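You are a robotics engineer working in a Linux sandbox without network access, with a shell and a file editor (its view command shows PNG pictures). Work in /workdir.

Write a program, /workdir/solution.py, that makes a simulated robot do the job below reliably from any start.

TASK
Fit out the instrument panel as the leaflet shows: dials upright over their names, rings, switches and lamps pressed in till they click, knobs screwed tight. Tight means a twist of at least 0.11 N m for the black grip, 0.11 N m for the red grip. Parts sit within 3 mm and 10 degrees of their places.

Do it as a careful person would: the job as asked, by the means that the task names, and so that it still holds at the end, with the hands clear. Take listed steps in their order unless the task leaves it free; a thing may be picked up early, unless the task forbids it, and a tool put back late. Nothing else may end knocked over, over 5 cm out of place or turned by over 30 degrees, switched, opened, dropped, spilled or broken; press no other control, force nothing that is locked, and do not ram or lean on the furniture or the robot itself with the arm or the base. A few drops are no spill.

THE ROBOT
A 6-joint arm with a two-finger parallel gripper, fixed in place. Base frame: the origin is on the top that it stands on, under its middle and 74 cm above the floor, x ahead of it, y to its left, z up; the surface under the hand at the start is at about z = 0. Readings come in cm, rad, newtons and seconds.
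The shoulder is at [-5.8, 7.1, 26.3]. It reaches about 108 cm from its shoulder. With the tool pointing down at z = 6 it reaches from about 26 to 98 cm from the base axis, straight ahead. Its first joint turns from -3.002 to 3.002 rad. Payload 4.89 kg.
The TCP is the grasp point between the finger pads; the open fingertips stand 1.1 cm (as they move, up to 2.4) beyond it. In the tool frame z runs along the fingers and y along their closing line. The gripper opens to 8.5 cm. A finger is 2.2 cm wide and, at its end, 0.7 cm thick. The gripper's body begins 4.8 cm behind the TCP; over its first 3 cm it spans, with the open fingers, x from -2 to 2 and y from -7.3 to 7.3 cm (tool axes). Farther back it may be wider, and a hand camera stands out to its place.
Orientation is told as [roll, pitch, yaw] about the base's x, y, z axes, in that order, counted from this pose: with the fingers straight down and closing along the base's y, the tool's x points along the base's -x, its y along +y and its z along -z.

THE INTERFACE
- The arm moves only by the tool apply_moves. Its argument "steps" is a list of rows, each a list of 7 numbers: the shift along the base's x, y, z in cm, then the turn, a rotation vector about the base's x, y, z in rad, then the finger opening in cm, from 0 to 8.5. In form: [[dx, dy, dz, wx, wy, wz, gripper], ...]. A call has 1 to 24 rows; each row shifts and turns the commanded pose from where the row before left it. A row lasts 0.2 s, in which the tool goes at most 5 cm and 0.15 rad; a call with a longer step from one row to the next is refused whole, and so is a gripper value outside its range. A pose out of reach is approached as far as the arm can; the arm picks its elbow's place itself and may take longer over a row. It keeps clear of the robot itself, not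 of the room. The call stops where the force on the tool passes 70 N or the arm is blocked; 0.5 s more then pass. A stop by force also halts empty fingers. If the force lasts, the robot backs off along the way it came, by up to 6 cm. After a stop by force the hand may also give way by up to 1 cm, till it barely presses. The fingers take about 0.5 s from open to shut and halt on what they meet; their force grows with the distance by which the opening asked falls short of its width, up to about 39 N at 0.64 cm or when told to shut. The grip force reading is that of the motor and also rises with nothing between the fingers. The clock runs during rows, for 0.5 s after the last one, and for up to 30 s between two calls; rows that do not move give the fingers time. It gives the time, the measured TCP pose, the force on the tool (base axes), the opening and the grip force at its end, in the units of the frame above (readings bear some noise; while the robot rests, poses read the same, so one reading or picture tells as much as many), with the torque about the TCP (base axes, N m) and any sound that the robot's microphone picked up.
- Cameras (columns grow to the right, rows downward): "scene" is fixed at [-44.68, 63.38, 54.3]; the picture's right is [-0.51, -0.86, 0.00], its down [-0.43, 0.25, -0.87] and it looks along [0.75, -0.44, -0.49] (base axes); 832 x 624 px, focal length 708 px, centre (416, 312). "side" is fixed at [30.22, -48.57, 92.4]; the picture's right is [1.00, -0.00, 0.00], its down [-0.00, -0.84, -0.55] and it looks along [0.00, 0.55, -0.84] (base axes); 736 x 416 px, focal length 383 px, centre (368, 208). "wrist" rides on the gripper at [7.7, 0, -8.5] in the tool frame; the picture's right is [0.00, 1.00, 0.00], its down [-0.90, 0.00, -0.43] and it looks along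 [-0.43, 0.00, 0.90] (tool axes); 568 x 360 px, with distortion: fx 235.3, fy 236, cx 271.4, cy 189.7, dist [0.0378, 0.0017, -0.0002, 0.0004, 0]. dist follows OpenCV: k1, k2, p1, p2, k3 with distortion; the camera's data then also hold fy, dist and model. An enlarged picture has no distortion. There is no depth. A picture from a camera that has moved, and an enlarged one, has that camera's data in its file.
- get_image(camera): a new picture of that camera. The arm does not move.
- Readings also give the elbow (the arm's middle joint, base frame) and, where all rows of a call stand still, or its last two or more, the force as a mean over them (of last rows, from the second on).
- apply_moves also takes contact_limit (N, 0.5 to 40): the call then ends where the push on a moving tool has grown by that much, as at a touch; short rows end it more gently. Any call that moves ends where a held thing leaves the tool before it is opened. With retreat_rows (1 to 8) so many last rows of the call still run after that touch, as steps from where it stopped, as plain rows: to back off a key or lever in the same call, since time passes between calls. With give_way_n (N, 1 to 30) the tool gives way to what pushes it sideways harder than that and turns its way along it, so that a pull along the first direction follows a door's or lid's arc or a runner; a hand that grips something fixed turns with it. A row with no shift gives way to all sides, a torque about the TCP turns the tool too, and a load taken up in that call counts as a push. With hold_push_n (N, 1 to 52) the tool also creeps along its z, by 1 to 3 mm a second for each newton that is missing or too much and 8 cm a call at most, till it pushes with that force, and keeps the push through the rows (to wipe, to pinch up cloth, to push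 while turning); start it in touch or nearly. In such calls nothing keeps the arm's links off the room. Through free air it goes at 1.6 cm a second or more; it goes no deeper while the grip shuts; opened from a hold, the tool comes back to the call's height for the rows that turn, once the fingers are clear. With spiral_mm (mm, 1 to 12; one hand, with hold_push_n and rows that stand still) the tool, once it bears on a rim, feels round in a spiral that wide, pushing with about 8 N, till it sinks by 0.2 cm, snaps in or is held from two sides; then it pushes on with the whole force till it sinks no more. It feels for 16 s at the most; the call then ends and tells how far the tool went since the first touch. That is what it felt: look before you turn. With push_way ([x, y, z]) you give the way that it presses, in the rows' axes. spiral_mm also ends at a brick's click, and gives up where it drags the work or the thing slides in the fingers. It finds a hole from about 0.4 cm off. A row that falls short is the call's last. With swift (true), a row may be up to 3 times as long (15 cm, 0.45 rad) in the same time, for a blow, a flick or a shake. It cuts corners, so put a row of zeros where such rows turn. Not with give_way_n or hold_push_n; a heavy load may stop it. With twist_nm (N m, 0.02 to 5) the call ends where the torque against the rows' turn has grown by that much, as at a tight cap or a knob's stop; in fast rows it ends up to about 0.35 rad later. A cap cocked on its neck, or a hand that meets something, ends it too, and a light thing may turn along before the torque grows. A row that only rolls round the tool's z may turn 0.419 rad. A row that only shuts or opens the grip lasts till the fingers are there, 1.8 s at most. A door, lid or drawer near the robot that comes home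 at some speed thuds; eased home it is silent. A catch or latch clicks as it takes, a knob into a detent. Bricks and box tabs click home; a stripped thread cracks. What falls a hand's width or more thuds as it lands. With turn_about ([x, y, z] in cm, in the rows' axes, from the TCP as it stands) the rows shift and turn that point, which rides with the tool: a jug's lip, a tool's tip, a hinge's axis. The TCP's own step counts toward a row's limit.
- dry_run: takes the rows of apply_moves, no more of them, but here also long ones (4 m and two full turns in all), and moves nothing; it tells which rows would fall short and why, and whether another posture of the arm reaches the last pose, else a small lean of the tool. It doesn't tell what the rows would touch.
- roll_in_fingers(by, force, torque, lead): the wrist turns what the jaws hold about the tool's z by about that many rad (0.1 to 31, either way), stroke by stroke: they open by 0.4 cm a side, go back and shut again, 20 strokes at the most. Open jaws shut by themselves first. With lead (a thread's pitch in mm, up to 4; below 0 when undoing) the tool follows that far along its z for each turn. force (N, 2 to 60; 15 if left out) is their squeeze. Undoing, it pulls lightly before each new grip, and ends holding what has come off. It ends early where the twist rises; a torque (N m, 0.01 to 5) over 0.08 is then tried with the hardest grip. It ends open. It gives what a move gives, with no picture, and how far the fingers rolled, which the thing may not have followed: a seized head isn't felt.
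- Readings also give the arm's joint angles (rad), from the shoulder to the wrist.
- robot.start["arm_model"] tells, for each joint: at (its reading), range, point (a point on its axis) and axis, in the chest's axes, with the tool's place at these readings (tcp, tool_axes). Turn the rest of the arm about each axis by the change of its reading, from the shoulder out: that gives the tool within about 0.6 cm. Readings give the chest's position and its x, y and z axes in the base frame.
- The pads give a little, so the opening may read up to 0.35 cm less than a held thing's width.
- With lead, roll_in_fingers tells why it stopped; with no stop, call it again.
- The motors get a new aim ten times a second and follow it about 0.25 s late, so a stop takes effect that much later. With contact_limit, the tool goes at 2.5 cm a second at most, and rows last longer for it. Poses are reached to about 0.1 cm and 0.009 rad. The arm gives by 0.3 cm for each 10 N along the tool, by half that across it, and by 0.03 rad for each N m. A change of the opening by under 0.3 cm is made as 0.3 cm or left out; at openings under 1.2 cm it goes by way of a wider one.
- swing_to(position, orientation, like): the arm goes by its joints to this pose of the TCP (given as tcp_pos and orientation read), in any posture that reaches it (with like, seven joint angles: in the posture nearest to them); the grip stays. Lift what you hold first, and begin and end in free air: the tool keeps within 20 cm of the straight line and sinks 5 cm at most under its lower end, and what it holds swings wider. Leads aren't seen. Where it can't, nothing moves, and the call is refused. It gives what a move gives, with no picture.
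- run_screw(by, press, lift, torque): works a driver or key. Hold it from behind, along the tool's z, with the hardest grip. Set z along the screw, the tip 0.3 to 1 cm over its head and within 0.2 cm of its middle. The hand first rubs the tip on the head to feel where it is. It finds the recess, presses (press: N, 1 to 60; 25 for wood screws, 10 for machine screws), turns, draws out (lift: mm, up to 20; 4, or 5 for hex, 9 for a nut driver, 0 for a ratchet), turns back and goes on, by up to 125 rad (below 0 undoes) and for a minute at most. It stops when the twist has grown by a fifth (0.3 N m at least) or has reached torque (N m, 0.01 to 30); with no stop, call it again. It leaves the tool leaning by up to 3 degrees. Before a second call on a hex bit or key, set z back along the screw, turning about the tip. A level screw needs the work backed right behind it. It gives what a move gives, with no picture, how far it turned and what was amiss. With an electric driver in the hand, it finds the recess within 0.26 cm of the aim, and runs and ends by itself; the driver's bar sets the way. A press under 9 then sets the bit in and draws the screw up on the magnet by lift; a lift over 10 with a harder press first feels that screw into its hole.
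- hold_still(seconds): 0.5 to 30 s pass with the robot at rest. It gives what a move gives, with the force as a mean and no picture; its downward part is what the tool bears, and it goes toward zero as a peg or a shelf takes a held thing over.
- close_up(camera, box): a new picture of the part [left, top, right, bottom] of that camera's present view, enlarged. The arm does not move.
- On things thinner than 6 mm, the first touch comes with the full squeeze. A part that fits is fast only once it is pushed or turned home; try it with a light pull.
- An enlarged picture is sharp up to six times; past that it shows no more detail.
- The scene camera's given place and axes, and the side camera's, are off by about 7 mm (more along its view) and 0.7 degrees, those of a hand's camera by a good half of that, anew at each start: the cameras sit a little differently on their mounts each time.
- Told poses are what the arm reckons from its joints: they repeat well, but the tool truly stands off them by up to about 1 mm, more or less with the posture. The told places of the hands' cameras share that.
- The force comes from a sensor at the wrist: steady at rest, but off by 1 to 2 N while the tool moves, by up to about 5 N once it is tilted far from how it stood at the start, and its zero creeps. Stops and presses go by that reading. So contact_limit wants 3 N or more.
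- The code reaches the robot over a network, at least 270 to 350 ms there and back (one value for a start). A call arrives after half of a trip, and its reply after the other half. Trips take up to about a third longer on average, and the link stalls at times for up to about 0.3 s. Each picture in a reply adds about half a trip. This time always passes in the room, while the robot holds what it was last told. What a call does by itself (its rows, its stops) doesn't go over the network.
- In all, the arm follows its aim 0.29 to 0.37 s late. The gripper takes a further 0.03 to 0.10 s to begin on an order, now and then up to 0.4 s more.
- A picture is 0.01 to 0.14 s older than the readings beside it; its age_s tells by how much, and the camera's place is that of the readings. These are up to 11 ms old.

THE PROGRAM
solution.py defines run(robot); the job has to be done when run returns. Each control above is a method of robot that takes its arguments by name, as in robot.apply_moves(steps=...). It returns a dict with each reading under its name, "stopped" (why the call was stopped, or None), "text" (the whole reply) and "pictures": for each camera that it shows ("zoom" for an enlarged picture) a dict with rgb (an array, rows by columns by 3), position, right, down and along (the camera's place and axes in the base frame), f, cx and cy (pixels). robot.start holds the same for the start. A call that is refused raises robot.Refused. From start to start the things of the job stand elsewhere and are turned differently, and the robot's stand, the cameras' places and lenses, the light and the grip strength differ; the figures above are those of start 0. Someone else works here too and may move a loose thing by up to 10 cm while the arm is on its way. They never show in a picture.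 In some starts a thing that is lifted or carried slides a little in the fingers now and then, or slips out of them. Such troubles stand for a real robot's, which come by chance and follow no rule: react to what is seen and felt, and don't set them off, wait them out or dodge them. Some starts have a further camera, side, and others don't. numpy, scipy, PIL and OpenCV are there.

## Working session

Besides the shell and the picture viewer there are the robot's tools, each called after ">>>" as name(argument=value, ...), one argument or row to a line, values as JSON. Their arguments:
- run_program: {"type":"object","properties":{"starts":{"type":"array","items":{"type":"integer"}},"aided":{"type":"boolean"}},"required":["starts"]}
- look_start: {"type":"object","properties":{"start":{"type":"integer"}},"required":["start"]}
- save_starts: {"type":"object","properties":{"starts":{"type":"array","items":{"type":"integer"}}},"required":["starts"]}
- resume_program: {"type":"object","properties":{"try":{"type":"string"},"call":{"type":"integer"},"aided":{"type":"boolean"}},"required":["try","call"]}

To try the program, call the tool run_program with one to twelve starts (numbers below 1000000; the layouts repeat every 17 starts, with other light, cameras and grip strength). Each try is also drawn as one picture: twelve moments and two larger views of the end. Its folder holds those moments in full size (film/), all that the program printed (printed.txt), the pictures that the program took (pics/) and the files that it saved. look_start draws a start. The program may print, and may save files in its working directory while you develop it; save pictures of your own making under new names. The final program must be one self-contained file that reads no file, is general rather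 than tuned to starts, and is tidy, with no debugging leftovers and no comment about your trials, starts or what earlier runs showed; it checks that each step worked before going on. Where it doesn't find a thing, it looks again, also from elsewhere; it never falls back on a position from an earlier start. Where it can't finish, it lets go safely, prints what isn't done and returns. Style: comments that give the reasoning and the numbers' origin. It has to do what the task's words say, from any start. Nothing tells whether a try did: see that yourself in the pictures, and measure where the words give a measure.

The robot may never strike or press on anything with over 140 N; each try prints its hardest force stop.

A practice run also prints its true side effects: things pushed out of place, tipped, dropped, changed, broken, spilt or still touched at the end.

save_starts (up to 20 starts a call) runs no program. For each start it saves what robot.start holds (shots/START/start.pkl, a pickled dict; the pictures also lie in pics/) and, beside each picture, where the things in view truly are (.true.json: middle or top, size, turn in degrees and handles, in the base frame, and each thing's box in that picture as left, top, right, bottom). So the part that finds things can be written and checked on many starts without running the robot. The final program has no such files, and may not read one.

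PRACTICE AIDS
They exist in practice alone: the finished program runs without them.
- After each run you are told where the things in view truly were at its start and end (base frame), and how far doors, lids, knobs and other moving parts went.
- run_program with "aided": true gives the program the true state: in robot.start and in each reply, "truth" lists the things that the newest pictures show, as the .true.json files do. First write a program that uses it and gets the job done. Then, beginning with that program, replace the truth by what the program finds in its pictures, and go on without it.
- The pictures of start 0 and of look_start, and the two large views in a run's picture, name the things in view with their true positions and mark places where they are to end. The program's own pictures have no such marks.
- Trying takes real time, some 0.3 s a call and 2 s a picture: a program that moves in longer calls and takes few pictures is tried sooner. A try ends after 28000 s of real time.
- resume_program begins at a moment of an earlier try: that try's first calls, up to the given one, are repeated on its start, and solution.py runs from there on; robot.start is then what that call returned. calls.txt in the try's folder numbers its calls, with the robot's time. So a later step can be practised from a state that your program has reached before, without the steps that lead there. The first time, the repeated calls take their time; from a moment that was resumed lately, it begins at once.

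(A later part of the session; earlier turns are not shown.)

>>> run_program(
  starts=[5024,5027,5030,5031,5017,5028,5026,5019,5020,5021,5022,5023],
  aided=true,
)

```text
start 5024: the program ran to its end; ended at 1359 s after 597 calls; force stops 0; side effects: none; picture: runs/030_start5024/film.png
truly, at the start (base frame, cm): fuel gauge middle [18.6, 34.1, 1.7], turned -23.0 degrees; horizon gauge middle [7.3, 23.7, 1.7], turned -49.0 degrees; altitude gauge middle [-9.1, 42.8, 1.7], turned 34.0 degrees; engine gauge middle [6.3, 36.3, 1.7], turned -65.0 degrees; starter key middle [60.5, 1.0, 2.6], turned -45.0 degrees; bezel ring middle [32.8, -9.0, 0.8], turned -65.0 degrees; bezel ring middle [41.5, -20.6, 0.8], turned -16.0 degrees; bezel ring middle [48.3, -13.9, 0.8], turned -43.0 degrees; bezel ring middle [47.1, 3.7, 0.8], turned -80.0 degrees; bezel ring middle [42.5, -5.0, 0.8], turned -44.0 degrees; toggle middle [12.0, 49.5, 2.6], turned -45.0 degrees; toggle middle [15.2, 46.3, 2.6], turned -45.0 degrees; toggle middle [18.4, 43.1, 2.6], turned -45.0 degrees; red lens middle [63.6, -2.1, 2.4], turned -45.0 degrees; green lens middle [57.3, 4.2, 2.4], turned -45.0 degrees; black grip middle [61.7, -10.5, 0.9], turned -38.0 degrees
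truly, at the end (base frame, cm): fuel gauge middle [21.3, 26.4, 3.5], turned -45.0 degrees; speed gauge middle [29.5, 26.4, 3.5], turned -45.0 degrees; horizon gauge middle [35.8, 21.8, 3.5], turned -45.0 degrees; altitude gauge middle [40.5, 15.3, 3.5], turned -45.0 degrees; engine gauge middle [40.6, 7.1, 3.5], turned -45.0 degrees; starter key middle [30.8, 16.6, 4.9], turned -45.0 degrees; bezel ring middle [35.9, 21.7, 4.8], turned 56.0 degrees; bezel ring middle [40.6, 7.1, 4.8], turned 59.0 degrees; bezel ring middle [29.5, 26.4, 4.8], turned 46.0 degrees; bezel ring middle [40.5, 15.3, 4.8], turned -64.0 degrees; bezel ring middle [21.2, 26.4, 4.8], turned -44.0 degrees; toggle middle [24.0, 16.3, 4.5], turned -45.0 degrees; toggle middle [27.2, 13.1, 4.5], turned -45.0 degrees; toggle middle [30.4, 9.9, 4.5], turned -45.0 degrees; red lens middle [27.6, 19.8, 4.3], turned 30.0 degrees; green lens middle [33.9, 13.4, 4.3], turned -45.0 degrees
The panel is fitted out.

start 5027: the program ran to its end; ended at 1474 s after 651 calls; force stops 0; side effects: none; picture: runs/030_start5027/film.png
truly, at the start (base frame, cm): fuel gauge middle [18.5, 35.4, 1.7], turned -34.0 degrees; speed gauge middle [8.4, 19.0, 1.7], turned -65.0 degrees; horizon gauge middle [10.8, 29.7, 1.7], turned -53.0 degrees; altitude gauge middle [-12.7, 32.2, 1.7], turned 3.0 degrees; engine gauge middle [6.6, 44.2, 1.7], turned -36.0 degrees; starter key middle [60.5, 1.1, 2.6], turned -45.0 degrees; bezel ring middle [38.9, -13.4, 0.8], turned -43.0 degrees; bezel ring middle [48.6, -11.7, 0.8], turned -48.0 degrees; bezel ring middle [63.5, -16.7, 0.8], turned -48.0 degrees; bezel ring middle [48.6, 5.8, 0.8], turned -54.0 degrees; bezel ring middle [54.0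, -3.5, 0.8], turned -12.0 degrees; toggle middle [12.0, 49.5, 2.6], turned -45.0 degrees; toggle middle [15.2, 46.3, 2.6], turned -45.0 degrees; toggle middle [18.4, 43.1, 2.6], turned -45.0 degrees; red lens middle [63.6, -2.1, 2.4], turned -45.0 degrees; green lens middle [57.3, 4.2, 2.4], turned -45.0 degrees
truly, at the end (base frame, cm): fuel gauge middle [21.2, 26.5, 3.5], turned -45.0 degrees; speed gauge middle [29.5, 26.4, 3.5], turned -43.0 degrees; horizon gauge middle [35.8, 21.8, 3.5], turned -45.0 degrees; altitude gauge middle [40.5, 15.4, 3.5], turned -45.0 degrees; engine gauge middle [40.6, 7.1, 3.5], turned -45.0 degrees; starter key middle [30.7, 16.6, 4.9], turned -45.0 degrees; bezel ring middle [40.6, 7.1, 4.8], turned 2.0 degrees; bezel ring middle [40.5, 15.3, 4.8], turned 27.0 degrees; bezel ring middle [35.9, 21.7, 4.8], turned 57.0 degrees; bezel ring middle [21.2, 26.4, 4.8], turned -53.0 degrees; bezel ring middle [29.5, 26.4, 4.8], turned 48.0 degrees; toggle middle [24.0, 16.3, 4.5], turned -45.0 degrees; toggle middle [30.4, 9.9, 4.5], turned -44.0 degrees; toggle middle [27.2, 13.1, 4.5], turned -45.0 degrees; red lens middle [27.6, 19.8, 4.3], turned 30.0 degrees; green lens middle [33.9, 13.4, 4.3], turned -60.0 degrees
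The panel is fitted out.

start 5030: the program ran to its end; ended at 1343 s after 613 calls; force stops 0; side effects: none; picture: runs/030_start5030/film.png
truly, at the start (base frame, cm): fuel gauge middle [23.7, 36.5, 1.7], turned -29.0 degrees; speed gauge middle [0.2, 20.2, 1.7], turned -108.0 degrees; horizon gauge middle [11.7, 33.3, 1.7], turned -13.0 degrees; altitude gauge middle [-6.1, 27.7, 1.7], turned -2.0 degrees; engine gauge middle [-0.2, 38.7, 1.7], turned -35.0 degrees; starter key middle [60.5, 1.0, 2.6], turned -45.0 degrees; bezel ring middle [33.8, -12.9, 0.8], turned -50.0 degrees; bezel ring middle [45.3, -16.1, 0.8], turned -53.0 degrees; bezel ring middle [56.3, -18.1, 0.8], turned -64.0 degrees; bezel ring middle [47.6, -1.1, 0.8], turned -52.0 degrees; bezel ring middle [53.6, -8.5, 0.8], turned -37.0 degrees; toggle middle [12.0, 49.5, 2.6], turned -45.0 degrees; toggle middle [15.2, 46.3, 2.6], turned -45.0 degrees; toggle middle [18.4, 43.1, 2.6], turned -45.0 degrees; red lens middle [63.6, -2.1, 2.4], turned -45.0 degrees; green lens middle [57.3, 4.2, 2.4], turned -45.0 degrees
truly, at the end (base frame, cm): fuel gauge middle [21.2, 26.5, 3.5], turned -45.0 degrees; speed gauge middle [29.5, 26.4, 3.5], turned -45.0 degrees; horizon gauge middle [35.9, 21.7, 3.5], turned -45.0 degrees; altitude gauge middle [40.6, 15.3, 3.5], turned -45.0 degrees; engine gauge middle [40.7, 7.1, 3.5], turned -45.0 degrees; starter key middle [30.9, 16.6, 4.9], turned -45.0 degrees; bezel ring middle [40.5, 15.3, 4.8], turned 25.0 degrees; bezel ring middle [40.6, 7.1, 4.8], turned 7.0 degrees; bezel ring middle [35.9, 21.7, 4.8], turned 26.0 degrees; bezel ring middle [21.2, 26.4, 4.8], turned 51.0 degrees; bezel ring middle [29.5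, 26.4, 4.8], turned 18.0 degrees; toggle middle [30.4, 9.9, 4.5], turned -45.0 degrees; toggle middle [27.2, 13.1, 4.5], turned -45.0 degrees; toggle middle [24.0, 16.3, 4.5], turned -45.0 degrees; red lens middle [27.6, 19.8, 4.3], turned 1.0 degrees; green lens middle [33.9, 13.4, 4.3], turned -45.0 degrees
The panel is fitted out.

start 5031: the program ran to its end; ended at 1386 s after 592 calls; force stops 0; side effects: none; picture: runs/030_start5031/film.png
truly, at the start (base frame, cm): fuel gauge middle [18.7, 33.8, 1.7], turned -28.0 degrees; speed gauge middle [4.7, 17.3, 1.7], turned -77.0 degrees; horizon gauge middle [7.5, 30.1, 1.7], turned -49.0 degrees; altitude gauge middle [-9.9, 32.6, 1.7], turned -3.0 degrees; engine gauge middle [5.2, 41.8, 1.7], turned -85.0 degrees; starter key middle [60.5, 1.0, 2.6], turned -45.0 degrees; bezel ring middle [32.6, -10.2, 0.8], turned -67.0 degrees; bezel ring middle [43.3, -5.9, 0.8], turned -44.0 degrees; bezel ring middle [49.2, -17.6, 0.8], turned -63.0 degrees; bezel ring middle [51.1, 7.2, 0.8], turned -83.0 degrees; bezel ring middle [57.5, -5.1, 0.8], turned -49.0 degrees; toggle middle [12.0, 49.5, 2.6], turned -45.0 degrees; toggle middle [15.2, 46.3, 2.6], turned -45.0 degrees; toggle middle [18.4, 43.1, 2.6], turned -45.0 degrees; red lens middle [63.6, -2.1, 2.4], turned -45.0 degrees; green lens middle [57.3, 4.2, 2.4], turned -45.0 degrees
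truly, at the end (base frame, cm): fuel gauge middle [21.3, 26.5, 3.5], turned -44.0 degrees; speed gauge middle [29.5, 26.4, 3.5], turned -46.0 degrees; horizon gauge middle [35.9, 21.7, 3.5], turned -46.0 degrees; altitude gauge middle [40.5, 15.3, 3.5], turned -45.0 degrees; engine gauge middle [40.6, 7.1, 3.5], turned -45.0 degrees; starter key middle [30.8, 16.6, 4.9], turned -45.0 degrees; bezel ring middle [40.6, 7.1, 4.8], turned 8.0 degrees; bezel ring middle [21.2, 26.4, 4.8], turned -48.0 degrees; bezel ring middle [40.5, 15.3, 4.8], turned 26.0 degrees; bezel ring middle [29.5, 26.4, 4.8], turned -23.0 degrees; bezel ring middle [35.9, 21.7, 4.8], turned -35.0 degrees; toggle middle [24.0, 16.3, 4.5], turned -46.0 degrees; toggle middle [30.4, 9.9, 4.5], turned -45.0 degrees; toggle middle [27.2, 13.1, 4.5], turned -45.0 degrees; red lens middle [27.6, 19.8, 4.3], turned -45.0 degrees; green lens middle [33.9, 13.4, 4.3], turned -32.0 degrees
The panel is fitted out.

start 5017: the program ran to its end; ended at 1392 s after 609 calls; force stops 0; side effects: none; picture: runs/030_start5017/film.png
truly, at the start (base frame, cm): fuel gauge middle [25.8, 36.4, 1.7], turned -45.0 degrees; speed gauge middle [16.3, 32.5, 1.7], turned -53.0 degrees; horizon gauge middle [8.9, 28.0, 1.7], turned -22.0 degrees; altitude gauge middle [-7.3, 27.7, 1.7], turned -27.0 degrees; engine gauge middle [6.9, 43.1, 1.7], turned -68.0 degrees; starter key middle [60.5, 1.1, 2.6], turned -45.0 degrees; bezel ring middle [39.3, -7.5, 0.8], turned -44.0 degrees; bezel ring middle [46.8, -10.9, 0.8], turned -50.0 degrees; bezel ring middle [53.8, -16.7, 0.8], turned -38.0 degrees; bezel ring middle [47.4, 4.7, 0.8], turned -54.0 degrees; bezel ring middle [52.6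, -4.2, 0.8], turned -18.0 degrees; toggle middle [12.0, 49.5, 2.6], turned -45.0 degrees; toggle middle [15.2, 46.3, 2.6], turned -45.0 degrees; toggle middle [18.4, 43.1, 2.6], turned -45.0 degrees; red lens middle [63.6, -2.1, 2.4], turned -45.0 degrees; green lens middle [57.3, 4.2, 2.4], turned -45.0 degrees
truly, at the end (base frame, cm): fuel gauge middle [21.2, 26.4, 3.5], turned -45.0 degrees; speed gauge middle [29.5, 26.4, 3.5], turned -45.0 degrees; horizon gauge middle [35.9, 21.8, 3.5], turned -45.0 degrees; altitude gauge middle [40.6, 15.4, 3.5], turned -45.0 degrees; engine gauge middle [40.6, 7.0, 3.5], turned -45.0 degrees; starter key middle [30.8, 16.6, 4.9], turned -45.0 degrees; bezel ring middle [40.6, 7.1, 4.8], turned -29.0 degrees; bezel ring middle [35.9, 21.7, 4.8], turned 11.0 degrees; bezel ring middle [40.5, 15.3, 4.8], turned -24.0 degrees; bezel ring middle [21.2, 26.4, 4.8], turned 6.0 degrees; bezel ring middle [29.5, 26.4, 4.8], turned 27.0 degrees; toggle middle [24.0, 16.3, 4.5], turned -45.0 degrees; toggle middle [30.4, 9.9, 4.5], turned -45.0 degrees; toggle middle [27.2, 13.1, 4.5], turned -45.0 degrees; red lens middle [27.6, 19.8, 4.3], turned 29.0 degrees; green lens middle [33.9, 13.4, 4.3], turned 0.0 degrees
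The panel is fitted out.

start 5028: the program ran to its end; ended at 4220 s after 2192 calls; force stops 0; side effects: ip fuel broken; picture: runs/030_start5028/film.png
truly, at the start (base frame, cm): fuel gauge middle [33.8, 35.0, 1.7], turned -76.0 degrees; speed gauge middle [12.4, 32.3, 1.7], turned -88.0 degrees; horizon gauge middle [34.0, 46.1, 1.7], turned -85.0 degrees; altitude gauge middle [27.3, 53.5, 1.7], turned -26.0 degrees; engine gauge middle [20.3, 41.6, 1.7], turned -82.0 degrees; starter key middle [43.5, -22.0, 2.6], turned -90.0 degrees; bezel ring middle [17.2, -5.2, 0.8], turned -90.0 degrees; bezel ring middle [22.8, -14.2, 0.8], turned -70.0 degrees; bezel ring middle [19.4, -34.1, 0.8], turned -101.0 degrees; bezel ring middle [39.1, -9.9, 0.8], turned -62.0 degrees; bezel ring middle [29.2, -26.5, 0.8], turned -66.0 degrees; toggle middle [43.5, 46.5, 2.6], turned -90.0 degrees; toggle middle [43.5, 42.0, 2.6], turned -90.0 degrees; toggle middle [43.5, 37.5, 2.6], turned -90.0 degrees; red lens middle [43.5, -26.5, 2.4], turned -90.0 degrees; green lens middle [43.5, -17.5, 2.4], turned -90.0 degrees
truly, at the end (base frame, cm): fuel gauge middle [33.7, 23.7, 3.5], turned -89.0 degrees; speed gauge middle [17.7, 28.0, 1.7], turned -30.0 degrees; horizon gauge middle [40.7, 9.9, 3.5], turned -90.0 degrees; altitude gauge middle [31.1, -26.3, 1.7], turned -119.0 degrees; engine gauge middle [20.8, -30.1, 1.7], turned -150.0 degrees; starter key middle [43.5, -22.0, 2.6], turned -90.0 degrees; bezel ring middle [17.2, -5.2, 0.8], turned -90.0 degrees; bezel ring middle [33.1, -16.2, 0.8], turned 117.0 degrees; bezel ring middle [39.4, 1.9, 4.8], turned 168.0 degrees; bezel ring middle [38.1, 16.2, 4.8], turned -35.0 degrees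; bezel ring middle [33.7, 23.7, 4.8], turned 50.0 degrees; toggle middle [43.5, 46.5, 2.6], turned -90.0 degrees; toggle middle [43.5, 42.0, 2.6], turned -90.0 degrees; toggle middle [43.5, 37.5, 2.6], turned -90.0 degrees; red lens middle [43.5, -26.5, 2.4], turned -90.0 degrees; green lens middle [43.5, -17.5, 2.4], turned -90.0 degrees
Stopped at the bezel ring: it did not click.
Not fitted: bezel ring, toggle, toggle, toggle, red lens, green lens, black knob, red knob, starter key.

start 5026: the program ran to its end; ended at 1356 s after 608 calls; force stops 0; side effects: none; picture: runs/030_start5026/film.png
truly, at the start (base frame, cm): fuel gauge middle [34.7, 72.8, 1.7], turned -50.0 degrees; speed gauge middle [16.9, 64.7, 1.7], turned -116.0 degrees; horizon gauge middle [36.5, 80.2, 1.7], turned -93.0 degrees; altitude gauge middle [21.8, 95.1, 1.7], turned -29.0 degrees; engine gauge middle [18.7, 78.0, 1.7], turned -92.0 degrees; starter key middle [43.5, 18.0, 2.6], turned -90.0 degrees; bezel ring middle [15.7, 32.9, 0.8], turned -57.0 degrees; bezel ring middle [25.1, 21.5, 0.8], turned -60.0 degrees; bezel ring middle [35.3, 3.1, 0.8], turned -85.0 degrees; bezel ring middle [45.1, 33.6, 0.8], turned -117.0 degrees; bezel ring middle [37.6, 24.4, 0.8], turned -83.0 degrees; toggle middle [43.5, 86.5, 2.6], turned -90.0 degrees; toggle middle [43.5, 82.0, 2.6], turned -90.0 degrees; toggle middle [43.5, 77.5, 2.6], turned -90.0 degrees; red lens middle [43.5, 13.5, 2.4], turned -90.0 degrees; green lens middle [43.5, 22.5, 2.4], turned -90.0 degrees
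truly, at the end (base frame, cm): fuel gauge middle [33.7, 63.7, 3.5], turned -89.0 degrees; speed gauge middle [39.5, 57.9, 3.5], turned -90.0 degrees; horizon gauge middle [40.7, 50.0, 3.5], turned -90.0 degrees; altitude gauge middle [39.5, 42.2, 3.5], turned -89.0 degrees; engine gauge middle [33.7, 36.3, 3.5], turned -90.0 degrees; starter key middle [33.5, 50.0, 4.9], turned -90.0 degrees; bezel ring middle [40.7, 50.0, 4.8], turned -87.0 degrees; bezel ring middle [33.7, 36.3, 4.8], turned -45.0 degrees; bezel ring middle [39.5, 42.2, 4.8], turned 20.0 degrees; bezel ring middle [33.7, 63.7, 4.8], turned -72.0 degrees; bezel ring middle [39.5, 57.8, 4.8], turned -70.0 degrees; toggle middle [28.5, 45.5, 4.5], turned -90.0 degrees; toggle middle [28.5, 50.0, 4.5], turned -90.0 degrees; toggle middle [28.5, 54.5, 4.5], turned -90.0 degrees; red lens middle [33.5, 54.5, 4.3], turned -45.0 degrees; green lens middle [33.5, 45.5, 4.3], turned -75.0 degrees
The panel is fitted out.

start 5019: the program ran to its end; ended at 1440 s after 621 calls; force stops 0; side effects: none; picture: runs/030_start5019/film.png
truly, at the start (base frame, cm): fuel gauge middle [40.7, 28.3, 1.7], turned -62.0 degrees; speed gauge middle [32.0, 35.2, 1.7], turned -160.0 degrees; horizon gauge middle [33.6, 46.3, 1.7], turned -88.0 degrees; altitude gauge middle [25.4, 53.2, 1.7], turned -13.0 degrees; engine gauge middle [15.7, 42.0, 1.7], turned -115.0 degrees; starter key middle [43.5, -22.0, 2.6], turned -90.0 degrees; bezel ring middle [22.3, -12.5, 0.8], turned -72.0 degrees; bezel ring middle [17.7, -22.5, 0.8], turned -86.0 degrees; bezel ring middle [19.3, -34.6, 0.8], turned -91.0 degrees; bezel ring middle [35.6, -14.6, 0.8], turned -106.0 degrees; bezel ring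 middle [27.1, -21.5, 0.8], turned -68.0 degrees; toggle middle [43.5, 46.5, 2.6], turned -90.0 degrees; toggle middle [43.5, 42.0, 2.6], turned -90.0 degrees; toggle middle [43.5, 37.5, 2.6], turned -90.0 degrees; red lens middle [43.5, -26.5, 2.4], turned -90.0 degrees; green lens middle [43.5, -17.5, 2.4], turned -90.0 degrees
truly, at the end (base frame, cm): fuel gauge middle [33.7, 23.7, 3.5], turned -90.0 degrees; speed gauge middle [39.5, 17.8, 3.5], turned -90.0 degrees; horizon gauge middle [40.7, 10.1, 3.5], turned -90.0 degrees; altitude gauge middle [39.5, 2.2, 3.5], turned -90.0 degrees; engine gauge middle [33.8, -3.7, 3.5], turned -91.0 degrees; starter key middle [33.5, 10.0, 4.9], turned -90.0 degrees; bezel ring middle [40.7, 10.0, 4.8], turned 63.0 degrees; bezel ring middle [33.7, -3.7, 4.8], turned -86.0 degrees; bezel ring middle [39.5, 2.2, 4.8], turned 29.0 degrees; bezel ring middle [33.7, 23.7, 4.8], turned 29.0 degrees; bezel ring middle [39.5, 17.8, 4.8], turned 52.0 degrees; toggle middle [28.5, 14.5, 4.5], turned -90.0 degrees; toggle middle [28.5, 5.5, 4.5], turned -90.0 degrees; toggle middle [28.5, 10.0, 4.5], turned -90.0 degrees; red lens middle [33.5, 14.5, 4.3], turned -45.0 degrees; green lens middle [33.5, 5.5, 4.3], turned -90.0 degrees
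The panel is fitted out.

start 5020: the program ran to its end; ended at 1426 s after 622 calls; force stops 0; side effects: none; picture: runs/030_start5020/film.png
truly, at the start (base frame, cm): fuel gauge middle [37.5, 30.8, 1.7], turned -77.0 degrees; speed gauge middle [15.8, 29.3, 1.7], turned -161.0 degrees; horizon gauge middle [36.9, 40.3, 1.7], turned -89.0 degrees; altitude gauge middle [21.4, 52.2, 1.7], turned -4.0 degrees; engine gauge middle [18.0, 38.5, 1.7], turned -121.0 degrees; starter key middle [43.5, -22.0, 2.6], turned -90.0 degrees; bezel ring middle [18.7, -14.2, 0.8], turned -107.0 degrees; bezel ring middle [24.8, -23.5, 0.8], turned -112.0 degrees; bezel ring middle [24.8, -35.7, 0.8], turned -122.0 degrees; bezel ring middle [33.2, -13.1, 0.8], turned -105.0 degrees; bezel ring middle [35.4, -26.2, 0.8], turned -104.0 degrees; toggle middle [43.5, 46.5, 2.6], turned -90.0 degrees; toggle middle [43.5, 42.0, 2.6], turned -90.0 degrees; toggle middle [43.5, 37.5, 2.6], turned -90.0 degrees; red lens middle [43.5, -26.5, 2.4], turned -90.0 degrees; green lens middle [43.5, -17.5, 2.4], turned -90.0 degrees
truly, at the end (base frame, cm): fuel gauge middle [33.7, 23.7, 3.5], turned -89.0 degrees; speed gauge middle [39.5, 17.8, 3.5], turned -90.0 degrees; horizon gauge middle [40.7, 10.0, 3.5], turned -90.0 degrees; altitude gauge middle [39.5, 2.2, 3.5], turned -90.0 degrees; engine gauge middle [33.7, -3.7, 3.5], turned -90.0 degrees; starter key middle [33.5, 9.9, 4.9], turned -90.0 degrees; bezel ring middle [33.7, -3.7, 4.8], turned -106.0 degrees; bezel ring middle [40.7, 10.0, 4.8], turned -67.0 degrees; bezel ring middle [39.5, 2.2, 4.8], turned -93.0 degrees; bezel ring middle [33.7, 23.7, 4.8], turned -90.0 degrees; bezel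 ring middle [39.5, 17.8, 4.8], turned 30.0 degrees; toggle middle [28.5, 14.5, 4.5], turned -90.0 degrees; toggle middle [28.5, 10.0, 4.5], turned -90.0 degrees; toggle middle [28.5, 5.5, 4.5], turned -90.0 degrees; red lens middle [33.5, 14.5, 4.3], turned 15.0 degrees; green lens middle [33.5, 5.5, 4.3], turned -60.0 degrees
The panel is fitted out.

start 5021: the program ran to its end; ended at 1485 s after 675 calls; force stops 0; side effects: none; picture: runs/030_start5021/film.png
truly, at the start (base frame, cm): fuel gauge middle [43.3, 19.5, 1.7], turned -54.0 degrees; speed gauge middle [20.5, 19.5, 1.7], turned -141.0 degrees; horizon gauge middle [35.3, 26.7, 1.7], turned -88.0 degrees; engine gauge middle [24.7, 28.1, 1.7], turned -92.0 degrees; starter key middle [43.5, -32.0, 2.6], turned -90.0 degrees; bezel ring middle [16.8, -12.3, 0.8], turned -92.0 degrees; bezel ring middle [19.5, -22.3, 0.8], turned -56.0 degrees; bezel ring middle [12.6, -34.1, 0.8], turned -93.0 degrees; bezel ring middle [43.9, -17.3, 0.8], turned -99.0 degrees; bezel ring middle [35.1, -34.8, 0.8], turned -53.0 degrees; toggle middle [43.5, 36.5, 2.6], turned -90.0 degrees; toggle middle [43.5, 32.0, 2.6], turned -90.0 degrees; toggle middle [43.5, 27.5, 2.6], turned -90.0 degrees; red lens middle [43.5, -36.5, 2.4], turned -90.0 degrees; green lens middle [43.5, -27.5, 2.4], turned -90.0 degrees; black grip middle [32.7, -46.8, 0.9], turned -70.0 degrees
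truly, at the end (base frame, cm): fuel gauge middle [33.7, 13.7, 3.5], turned -89.0 degrees; speed gauge middle [39.5, 7.8, 3.5], turned -90.0 degrees; horizon gauge middle [40.7, 0.0, 3.5], turned -90.0 degrees; altitude gauge middle [39.5, -7.9, 3.5], turned -90.0 degrees; engine gauge middle [33.8, -13.7, 3.5], turned -88.0 degrees; starter key middle [33.5, -0.1, 4.9], turned -90.0 degrees; bezel ring middle [33.7, -13.7, 4.8], turned -63.0 degrees; bezel ring middle [40.7, 0.0, 4.8], turned 64.0 degrees; bezel ring middle [39.5, -7.8, 4.8], turned -63.0 degrees; bezel ring middle [39.5, 7.8, 4.8], turned -84.0 degrees; bezel ring middle [33.7, 13.7, 4.8], turned -53.0 degrees; toggle middle [28.5, -4.5, 4.5], turned -90.0 degrees; toggle middle [28.5, 0.0, 4.5], turned -90.0 degrees; toggle middle [28.5, 4.5, 4.5], turned -90.0 degrees; red lens middle [33.5, 4.5, 4.3], turned -45.0 degrees; green lens middle [33.5, -4.5, 4.3], turned -60.0 degrees
The panel is fitted out.

start 5022: the program ran to its end; ended at 1442 s after 657 calls; force stops 0; side effects: none; picture: runs/030_start5022/film.png
truly, at the start (base frame, cm): fuel gauge middle [25.4, 35.5, 1.7], turned -33.0 degrees; speed gauge middle [10.5, 31.1, 1.7], turned -50.0 degrees; horizon gauge middle [7.5, 40.2, 1.7], turned -56.0 degrees; altitude gauge middle [-10.0, 34.3, 1.7], turned -2.0 degrees; engine gauge middle [0.9, 32.8, 1.7], turned -48.0 degrees; starter key middle [60.5, 1.0, 2.6], turned -45.0 degrees; bezel ring middle [34.1, -6.7, 0.8], turned -53.0 degrees; bezel ring middle [42.4, -11.2, 0.8], turned -27.0 degrees; bezel ring middle [50.2, -25.0, 0.8], turned -28.0 degrees; bezel ring middle [47.1, 1.1, 0.8], turned -44.0 degrees; bezel ring middle [58.9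, -6.5, 0.8], turned -59.0 degrees; toggle middle [12.0, 49.5, 2.6], turned -45.0 degrees; toggle middle [15.2, 46.3, 2.6], turned -45.0 degrees; toggle middle [18.4, 43.1, 2.6], turned -45.0 degrees; red lens middle [63.6, -2.1, 2.4], turned -45.0 degrees; green lens middle [57.3, 4.2, 2.4], turned -45.0 degrees
truly, at the end (base frame, cm): fuel gauge middle [21.3, 26.5, 3.5], turned -48.0 degrees; speed gauge middle [29.5, 26.4, 3.5], turned -45.0 degrees; horizon gauge middle [35.9, 21.7, 3.5], turned -45.0 degrees; altitude gauge middle [40.5, 15.3, 3.5], turned -46.0 degrees; engine gauge middle [40.6, 7.0, 3.5], turned -45.0 degrees; starter key middle [60.5, 1.0, 2.6], turned -45.0 degrees; bezel ring middle [40.6, 7.1, 4.8], turned 6.0 degrees; bezel ring middle [35.9, 21.7, 4.8], turned 63.0 degrees; bezel ring middle [40.5, 15.3, 4.8], turned 62.0 degrees; bezel ring middle [21.2, 26.4, 4.8], turned -14.0 degrees; bezel ring middle [29.5, 26.4, 4.8], turned 38.0 degrees; toggle middle [24.0, 16.3, 4.5], turned -45.0 degrees; toggle middle [27.2, 13.1, 4.5], turned -45.0 degrees; toggle middle [30.4, 9.9, 4.5], turned -46.0 degrees; red lens middle [27.6, 19.8, 4.3], turned -60.0 degrees; green lens middle [33.9, 13.4, 4.3], turned -60.0 degrees
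Stopped at the starter key: there is no way to grip it.
Not fitted: starter key.

start 5023: the program ran to its end; ended at 1399 s after 637 calls; force stops 0; side effects: none; picture: runs/030_start5023/film.png
truly, at the start (base frame, cm): fuel gauge middle [14.4, 34.5, 1.7], turned 2.0 degrees; speed gauge middle [4.2, 18.8, 1.7], turned -105.0 degrees; horizon gauge middle [9.0, 26.5, 1.7], turned -36.0 degrees; altitude gauge middle [-12.1, 33.2, 1.7], turned 26.0 degrees; engine gauge middle [1.3, 35.0, 1.7], turned -65.0 degrees; starter key middle [60.5, 1.0, 2.6], turned -45.0 degrees; bezel ring middle [40.2, -8.5, 0.8], turned -65.0 degrees; bezel ring middle [45.8, -15.7, 0.8], turned -10.0 degrees; bezel ring middle [55.6, -22.1, 0.8], turned -64.0 degrees; bezel ring middle [49.6, 6.5, 0.8], turned -62.0 degrees; bezel ring middle [54.6, -10.1, 0.8], turned -41.0 degrees; toggle middle [12.0, 49.5, 2.6], turned -45.0 degrees; toggle middle [15.2, 46.3, 2.6], turned -45.0 degrees; toggle middle [18.4, 43.1, 2.6], turned -45.0 degrees; red lens middle [63.6, -2.1, 2.4], turned -45.0 degrees; green lens middle [57.3, 4.2, 2.4], turned -45.0 degrees
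truly, at the end (base frame, cm): fuel gauge middle [21.2, 26.5, 3.5], turned -45.0 degrees; speed gauge middle [29.5, 26.4, 3.5], turned -45.0 degrees; horizon gauge middle [35.8, 21.7, 3.5], turned -45.0 degrees; altitude gauge middle [40.5, 15.4, 3.5], turned -45.0 degrees; engine gauge middle [40.6, 7.1, 3.5], turned -45.0 degrees; starter key middle [30.8, 16.6, 4.9], turned -45.0 degrees; bezel ring middle [35.9, 21.7, 4.8], turned -34.0 degrees; bezel ring middle [40.6, 7.1, 4.8], turned 35.0 degrees; bezel ring middle [40.5, 15.3, 4.8], turned 10.0 degrees; bezel ring middle [21.2, 26.4, 4.8], turned -62.0 degrees; bezel ring middle [29.5, 26.4, 4.8], turned -41.0 degrees; toggle middle [27.2, 13.1, 4.5], turned -45.0 degrees; toggle middle [30.4, 9.9, 4.5], turned -45.0 degrees; toggle middle [24.0, 16.3, 4.5], turned -45.0 degrees; red lens middle [27.6, 19.8, 4.3], turned 29.0 degrees; green lens middle [33.9, 13.4, 4.3], turned 0.0 degrees
The panel is fitted out.
```

```bash
cd /workdir; uniq runs/030_start5028/short.txt | head -90 | cut -c1-130; echo; tail -22 runs/030_start5022/short.txt
```

```text
panel [33.39  9.9 ] 269.60 [ 0.008  0.145 -0.226 -0.002  0.     0.004]
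  search 18 True 18
fuel gauge 63.1 1 #37
  seen fuel gauge [ 0.09 -0.05] 0.2 0.96
  in 0.03 [0.06 0.02]  
  check fuel gauge [ 0.   -0.14] -0.6 0.98
speed gauge 105.7 1 #63
  seen speed gauge [-0.05 -0.05] 0.4 0.94
  in 0.03 [ 0.04 -0.03]  
  check speed gauge [-0.05 -0.09] 0.2 0.98
horizon gauge 149.5 1 #89
  seen horizon gauge [-0.14  0.05] 0.3 0.98
  in 0.03 [ 0.04 -0.04]  
  check horizon gauge [ 0.05 -0.09] 0.1 0.99
altitude gauge 192.4 1 #115
  seen altitude gauge [ 0.05 -0.05] 0.1 0.97
  shove from z 8.04
  spiral from z 7.05
  in 0.11 [0.1  0.03]  
  check altitude gauge [-0.05  0.  ] 0.4 0.95
engine gauge 247.3 1 #142
  swing True 
  seen engine gauge [-0.44  0.26] -0.5 0.95
  grip True lean 0.0 posture -1 gap 4.73
  shove from z 8.26
  spiral from z 8.09
  in 0.05 [0.13 0.27]  
  check engine gauge [0.26 0.21] 0.1 0.98
  !! fit_once it sits askew
  grip True lean 0.0 posture -1 gap 4.79
  shove from z 8.42
  spiral from z 8.41
  in 0.20 [0.19 0.19]  
  check engine gauge [0.21 0.16] -0.5 0.98
bezel ring 362.2 -1 #200
  seen bezel ring [0.21 0.02] 0.0 0.45
  grip True lean 0.0 posture -1 gap 5.47
  shove from z 7.49
  spiral from z 7.47
  caught True
  in 0.44 [-0.25  0.07]  
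  check fuel gauge [-0.05  0.21] -12.4 0.96
  grip True lean 0.0 posture -1 gap 5.41
  put away 5.41
fuel gauge 463.0 -1 #250
  grip True lean 0.0 posture -1 gap 4.79
  shove from z 8.17
  spiral from z 8.07
  in 0.10 [-0.04  0.18]  
  check fuel gauge [0.   0.21] 1.0 0.98
  !! check_dial it turned its dial
  !! fit_once it turned its dial
  seen bezel ring [-0.11  0.05] 60.4 0.38
  grip True lean 0.0 posture -1 gap 5.51
  shove from z 7.48
  spiral from z 7.46
  in 0.19 [-0.12  0.3 ]  
  check fuel gauge [0.   0.21] 0.7 0.97
  pressed 24
bezel ring 563.0 -1 #308
  seen bezel ring [0.23 0.32] 0.0 0.44
  grip True lean 0.0 posture -1 gap 5.44
  shove from z 7.47
  spiral from z 7.44
  caught True
  in 0.71 [-0.09 -0.08]  
  check speed gauge [0.   0.44] -51.9 0.91
  grip True lean 0.0 posture -1 gap 5.44
  put away 5.44
speed gauge 660.0 -1 #357
  grip True lean 0.0 posture -1 gap 4.79
  shove from z 8.54
  spiral from z 8.53
  in 0.10 [-0.02  0.38]  
  check speed gauge [0.   0.44] 0.2 0.95
  !! fit_once it sits askew
  grip True lean 0.0 posture -1 gap 4.73
  shove from z 8.51
  spiral from z 8.51
  in 0.14 [0.   0.27]  
  check speed gauge [0.  0.4] -0.4 0.97
  !! fit_once it sits askew
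  grip True lean 0.0 posture -1 gap 4.79
  shove from z 8.44
  spiral from z 8.43
  in 0.12 [-0.01  0.23]  
  check speed gauge [-0.14  0.35] 0.2 0.98
  !! fit_once it sits askew
  grip True lean 0.0 posture -1 gap 4.79
  shove from z 8.46

  seen black knob [ 0.   -0.04] 0.0 0.75
  put away 2.56
  swing True 
  seen black knob [0.1  0.06] 0.0 0.75
  grip True lean 0.0 posture -1 gap 2.56
  in 0.13 [-0.05 -0.03]  
  rolled (16.93, '') 8.72
  rolled (15.708, '') 8.46
  rolled (4.922, 'stopped: the twist at the wrist rose to the torque asked for') 8.32
red knob 1200.3 -1 #613
  seen red knob [-0.12  0.1 ] 0.0 0.78
  grip True lean 0.0 posture -1 gap 2.64
  in 0.14 [0.03 0.06]  
  rolled (15.533, '') 8.80
  rolled (15.708, '') 8.45
  rolled (6.423, 'stopped: the twist at the wrist rose to the torque asked for') 8.31
starter key 1405.5 -1 #639
  swing True 
  !! fit_once there is no way to grip it
  !! fit there is no way to grip it
Stopped at the starter key: there is no way to grip it.
Not fitted: starter key.
```

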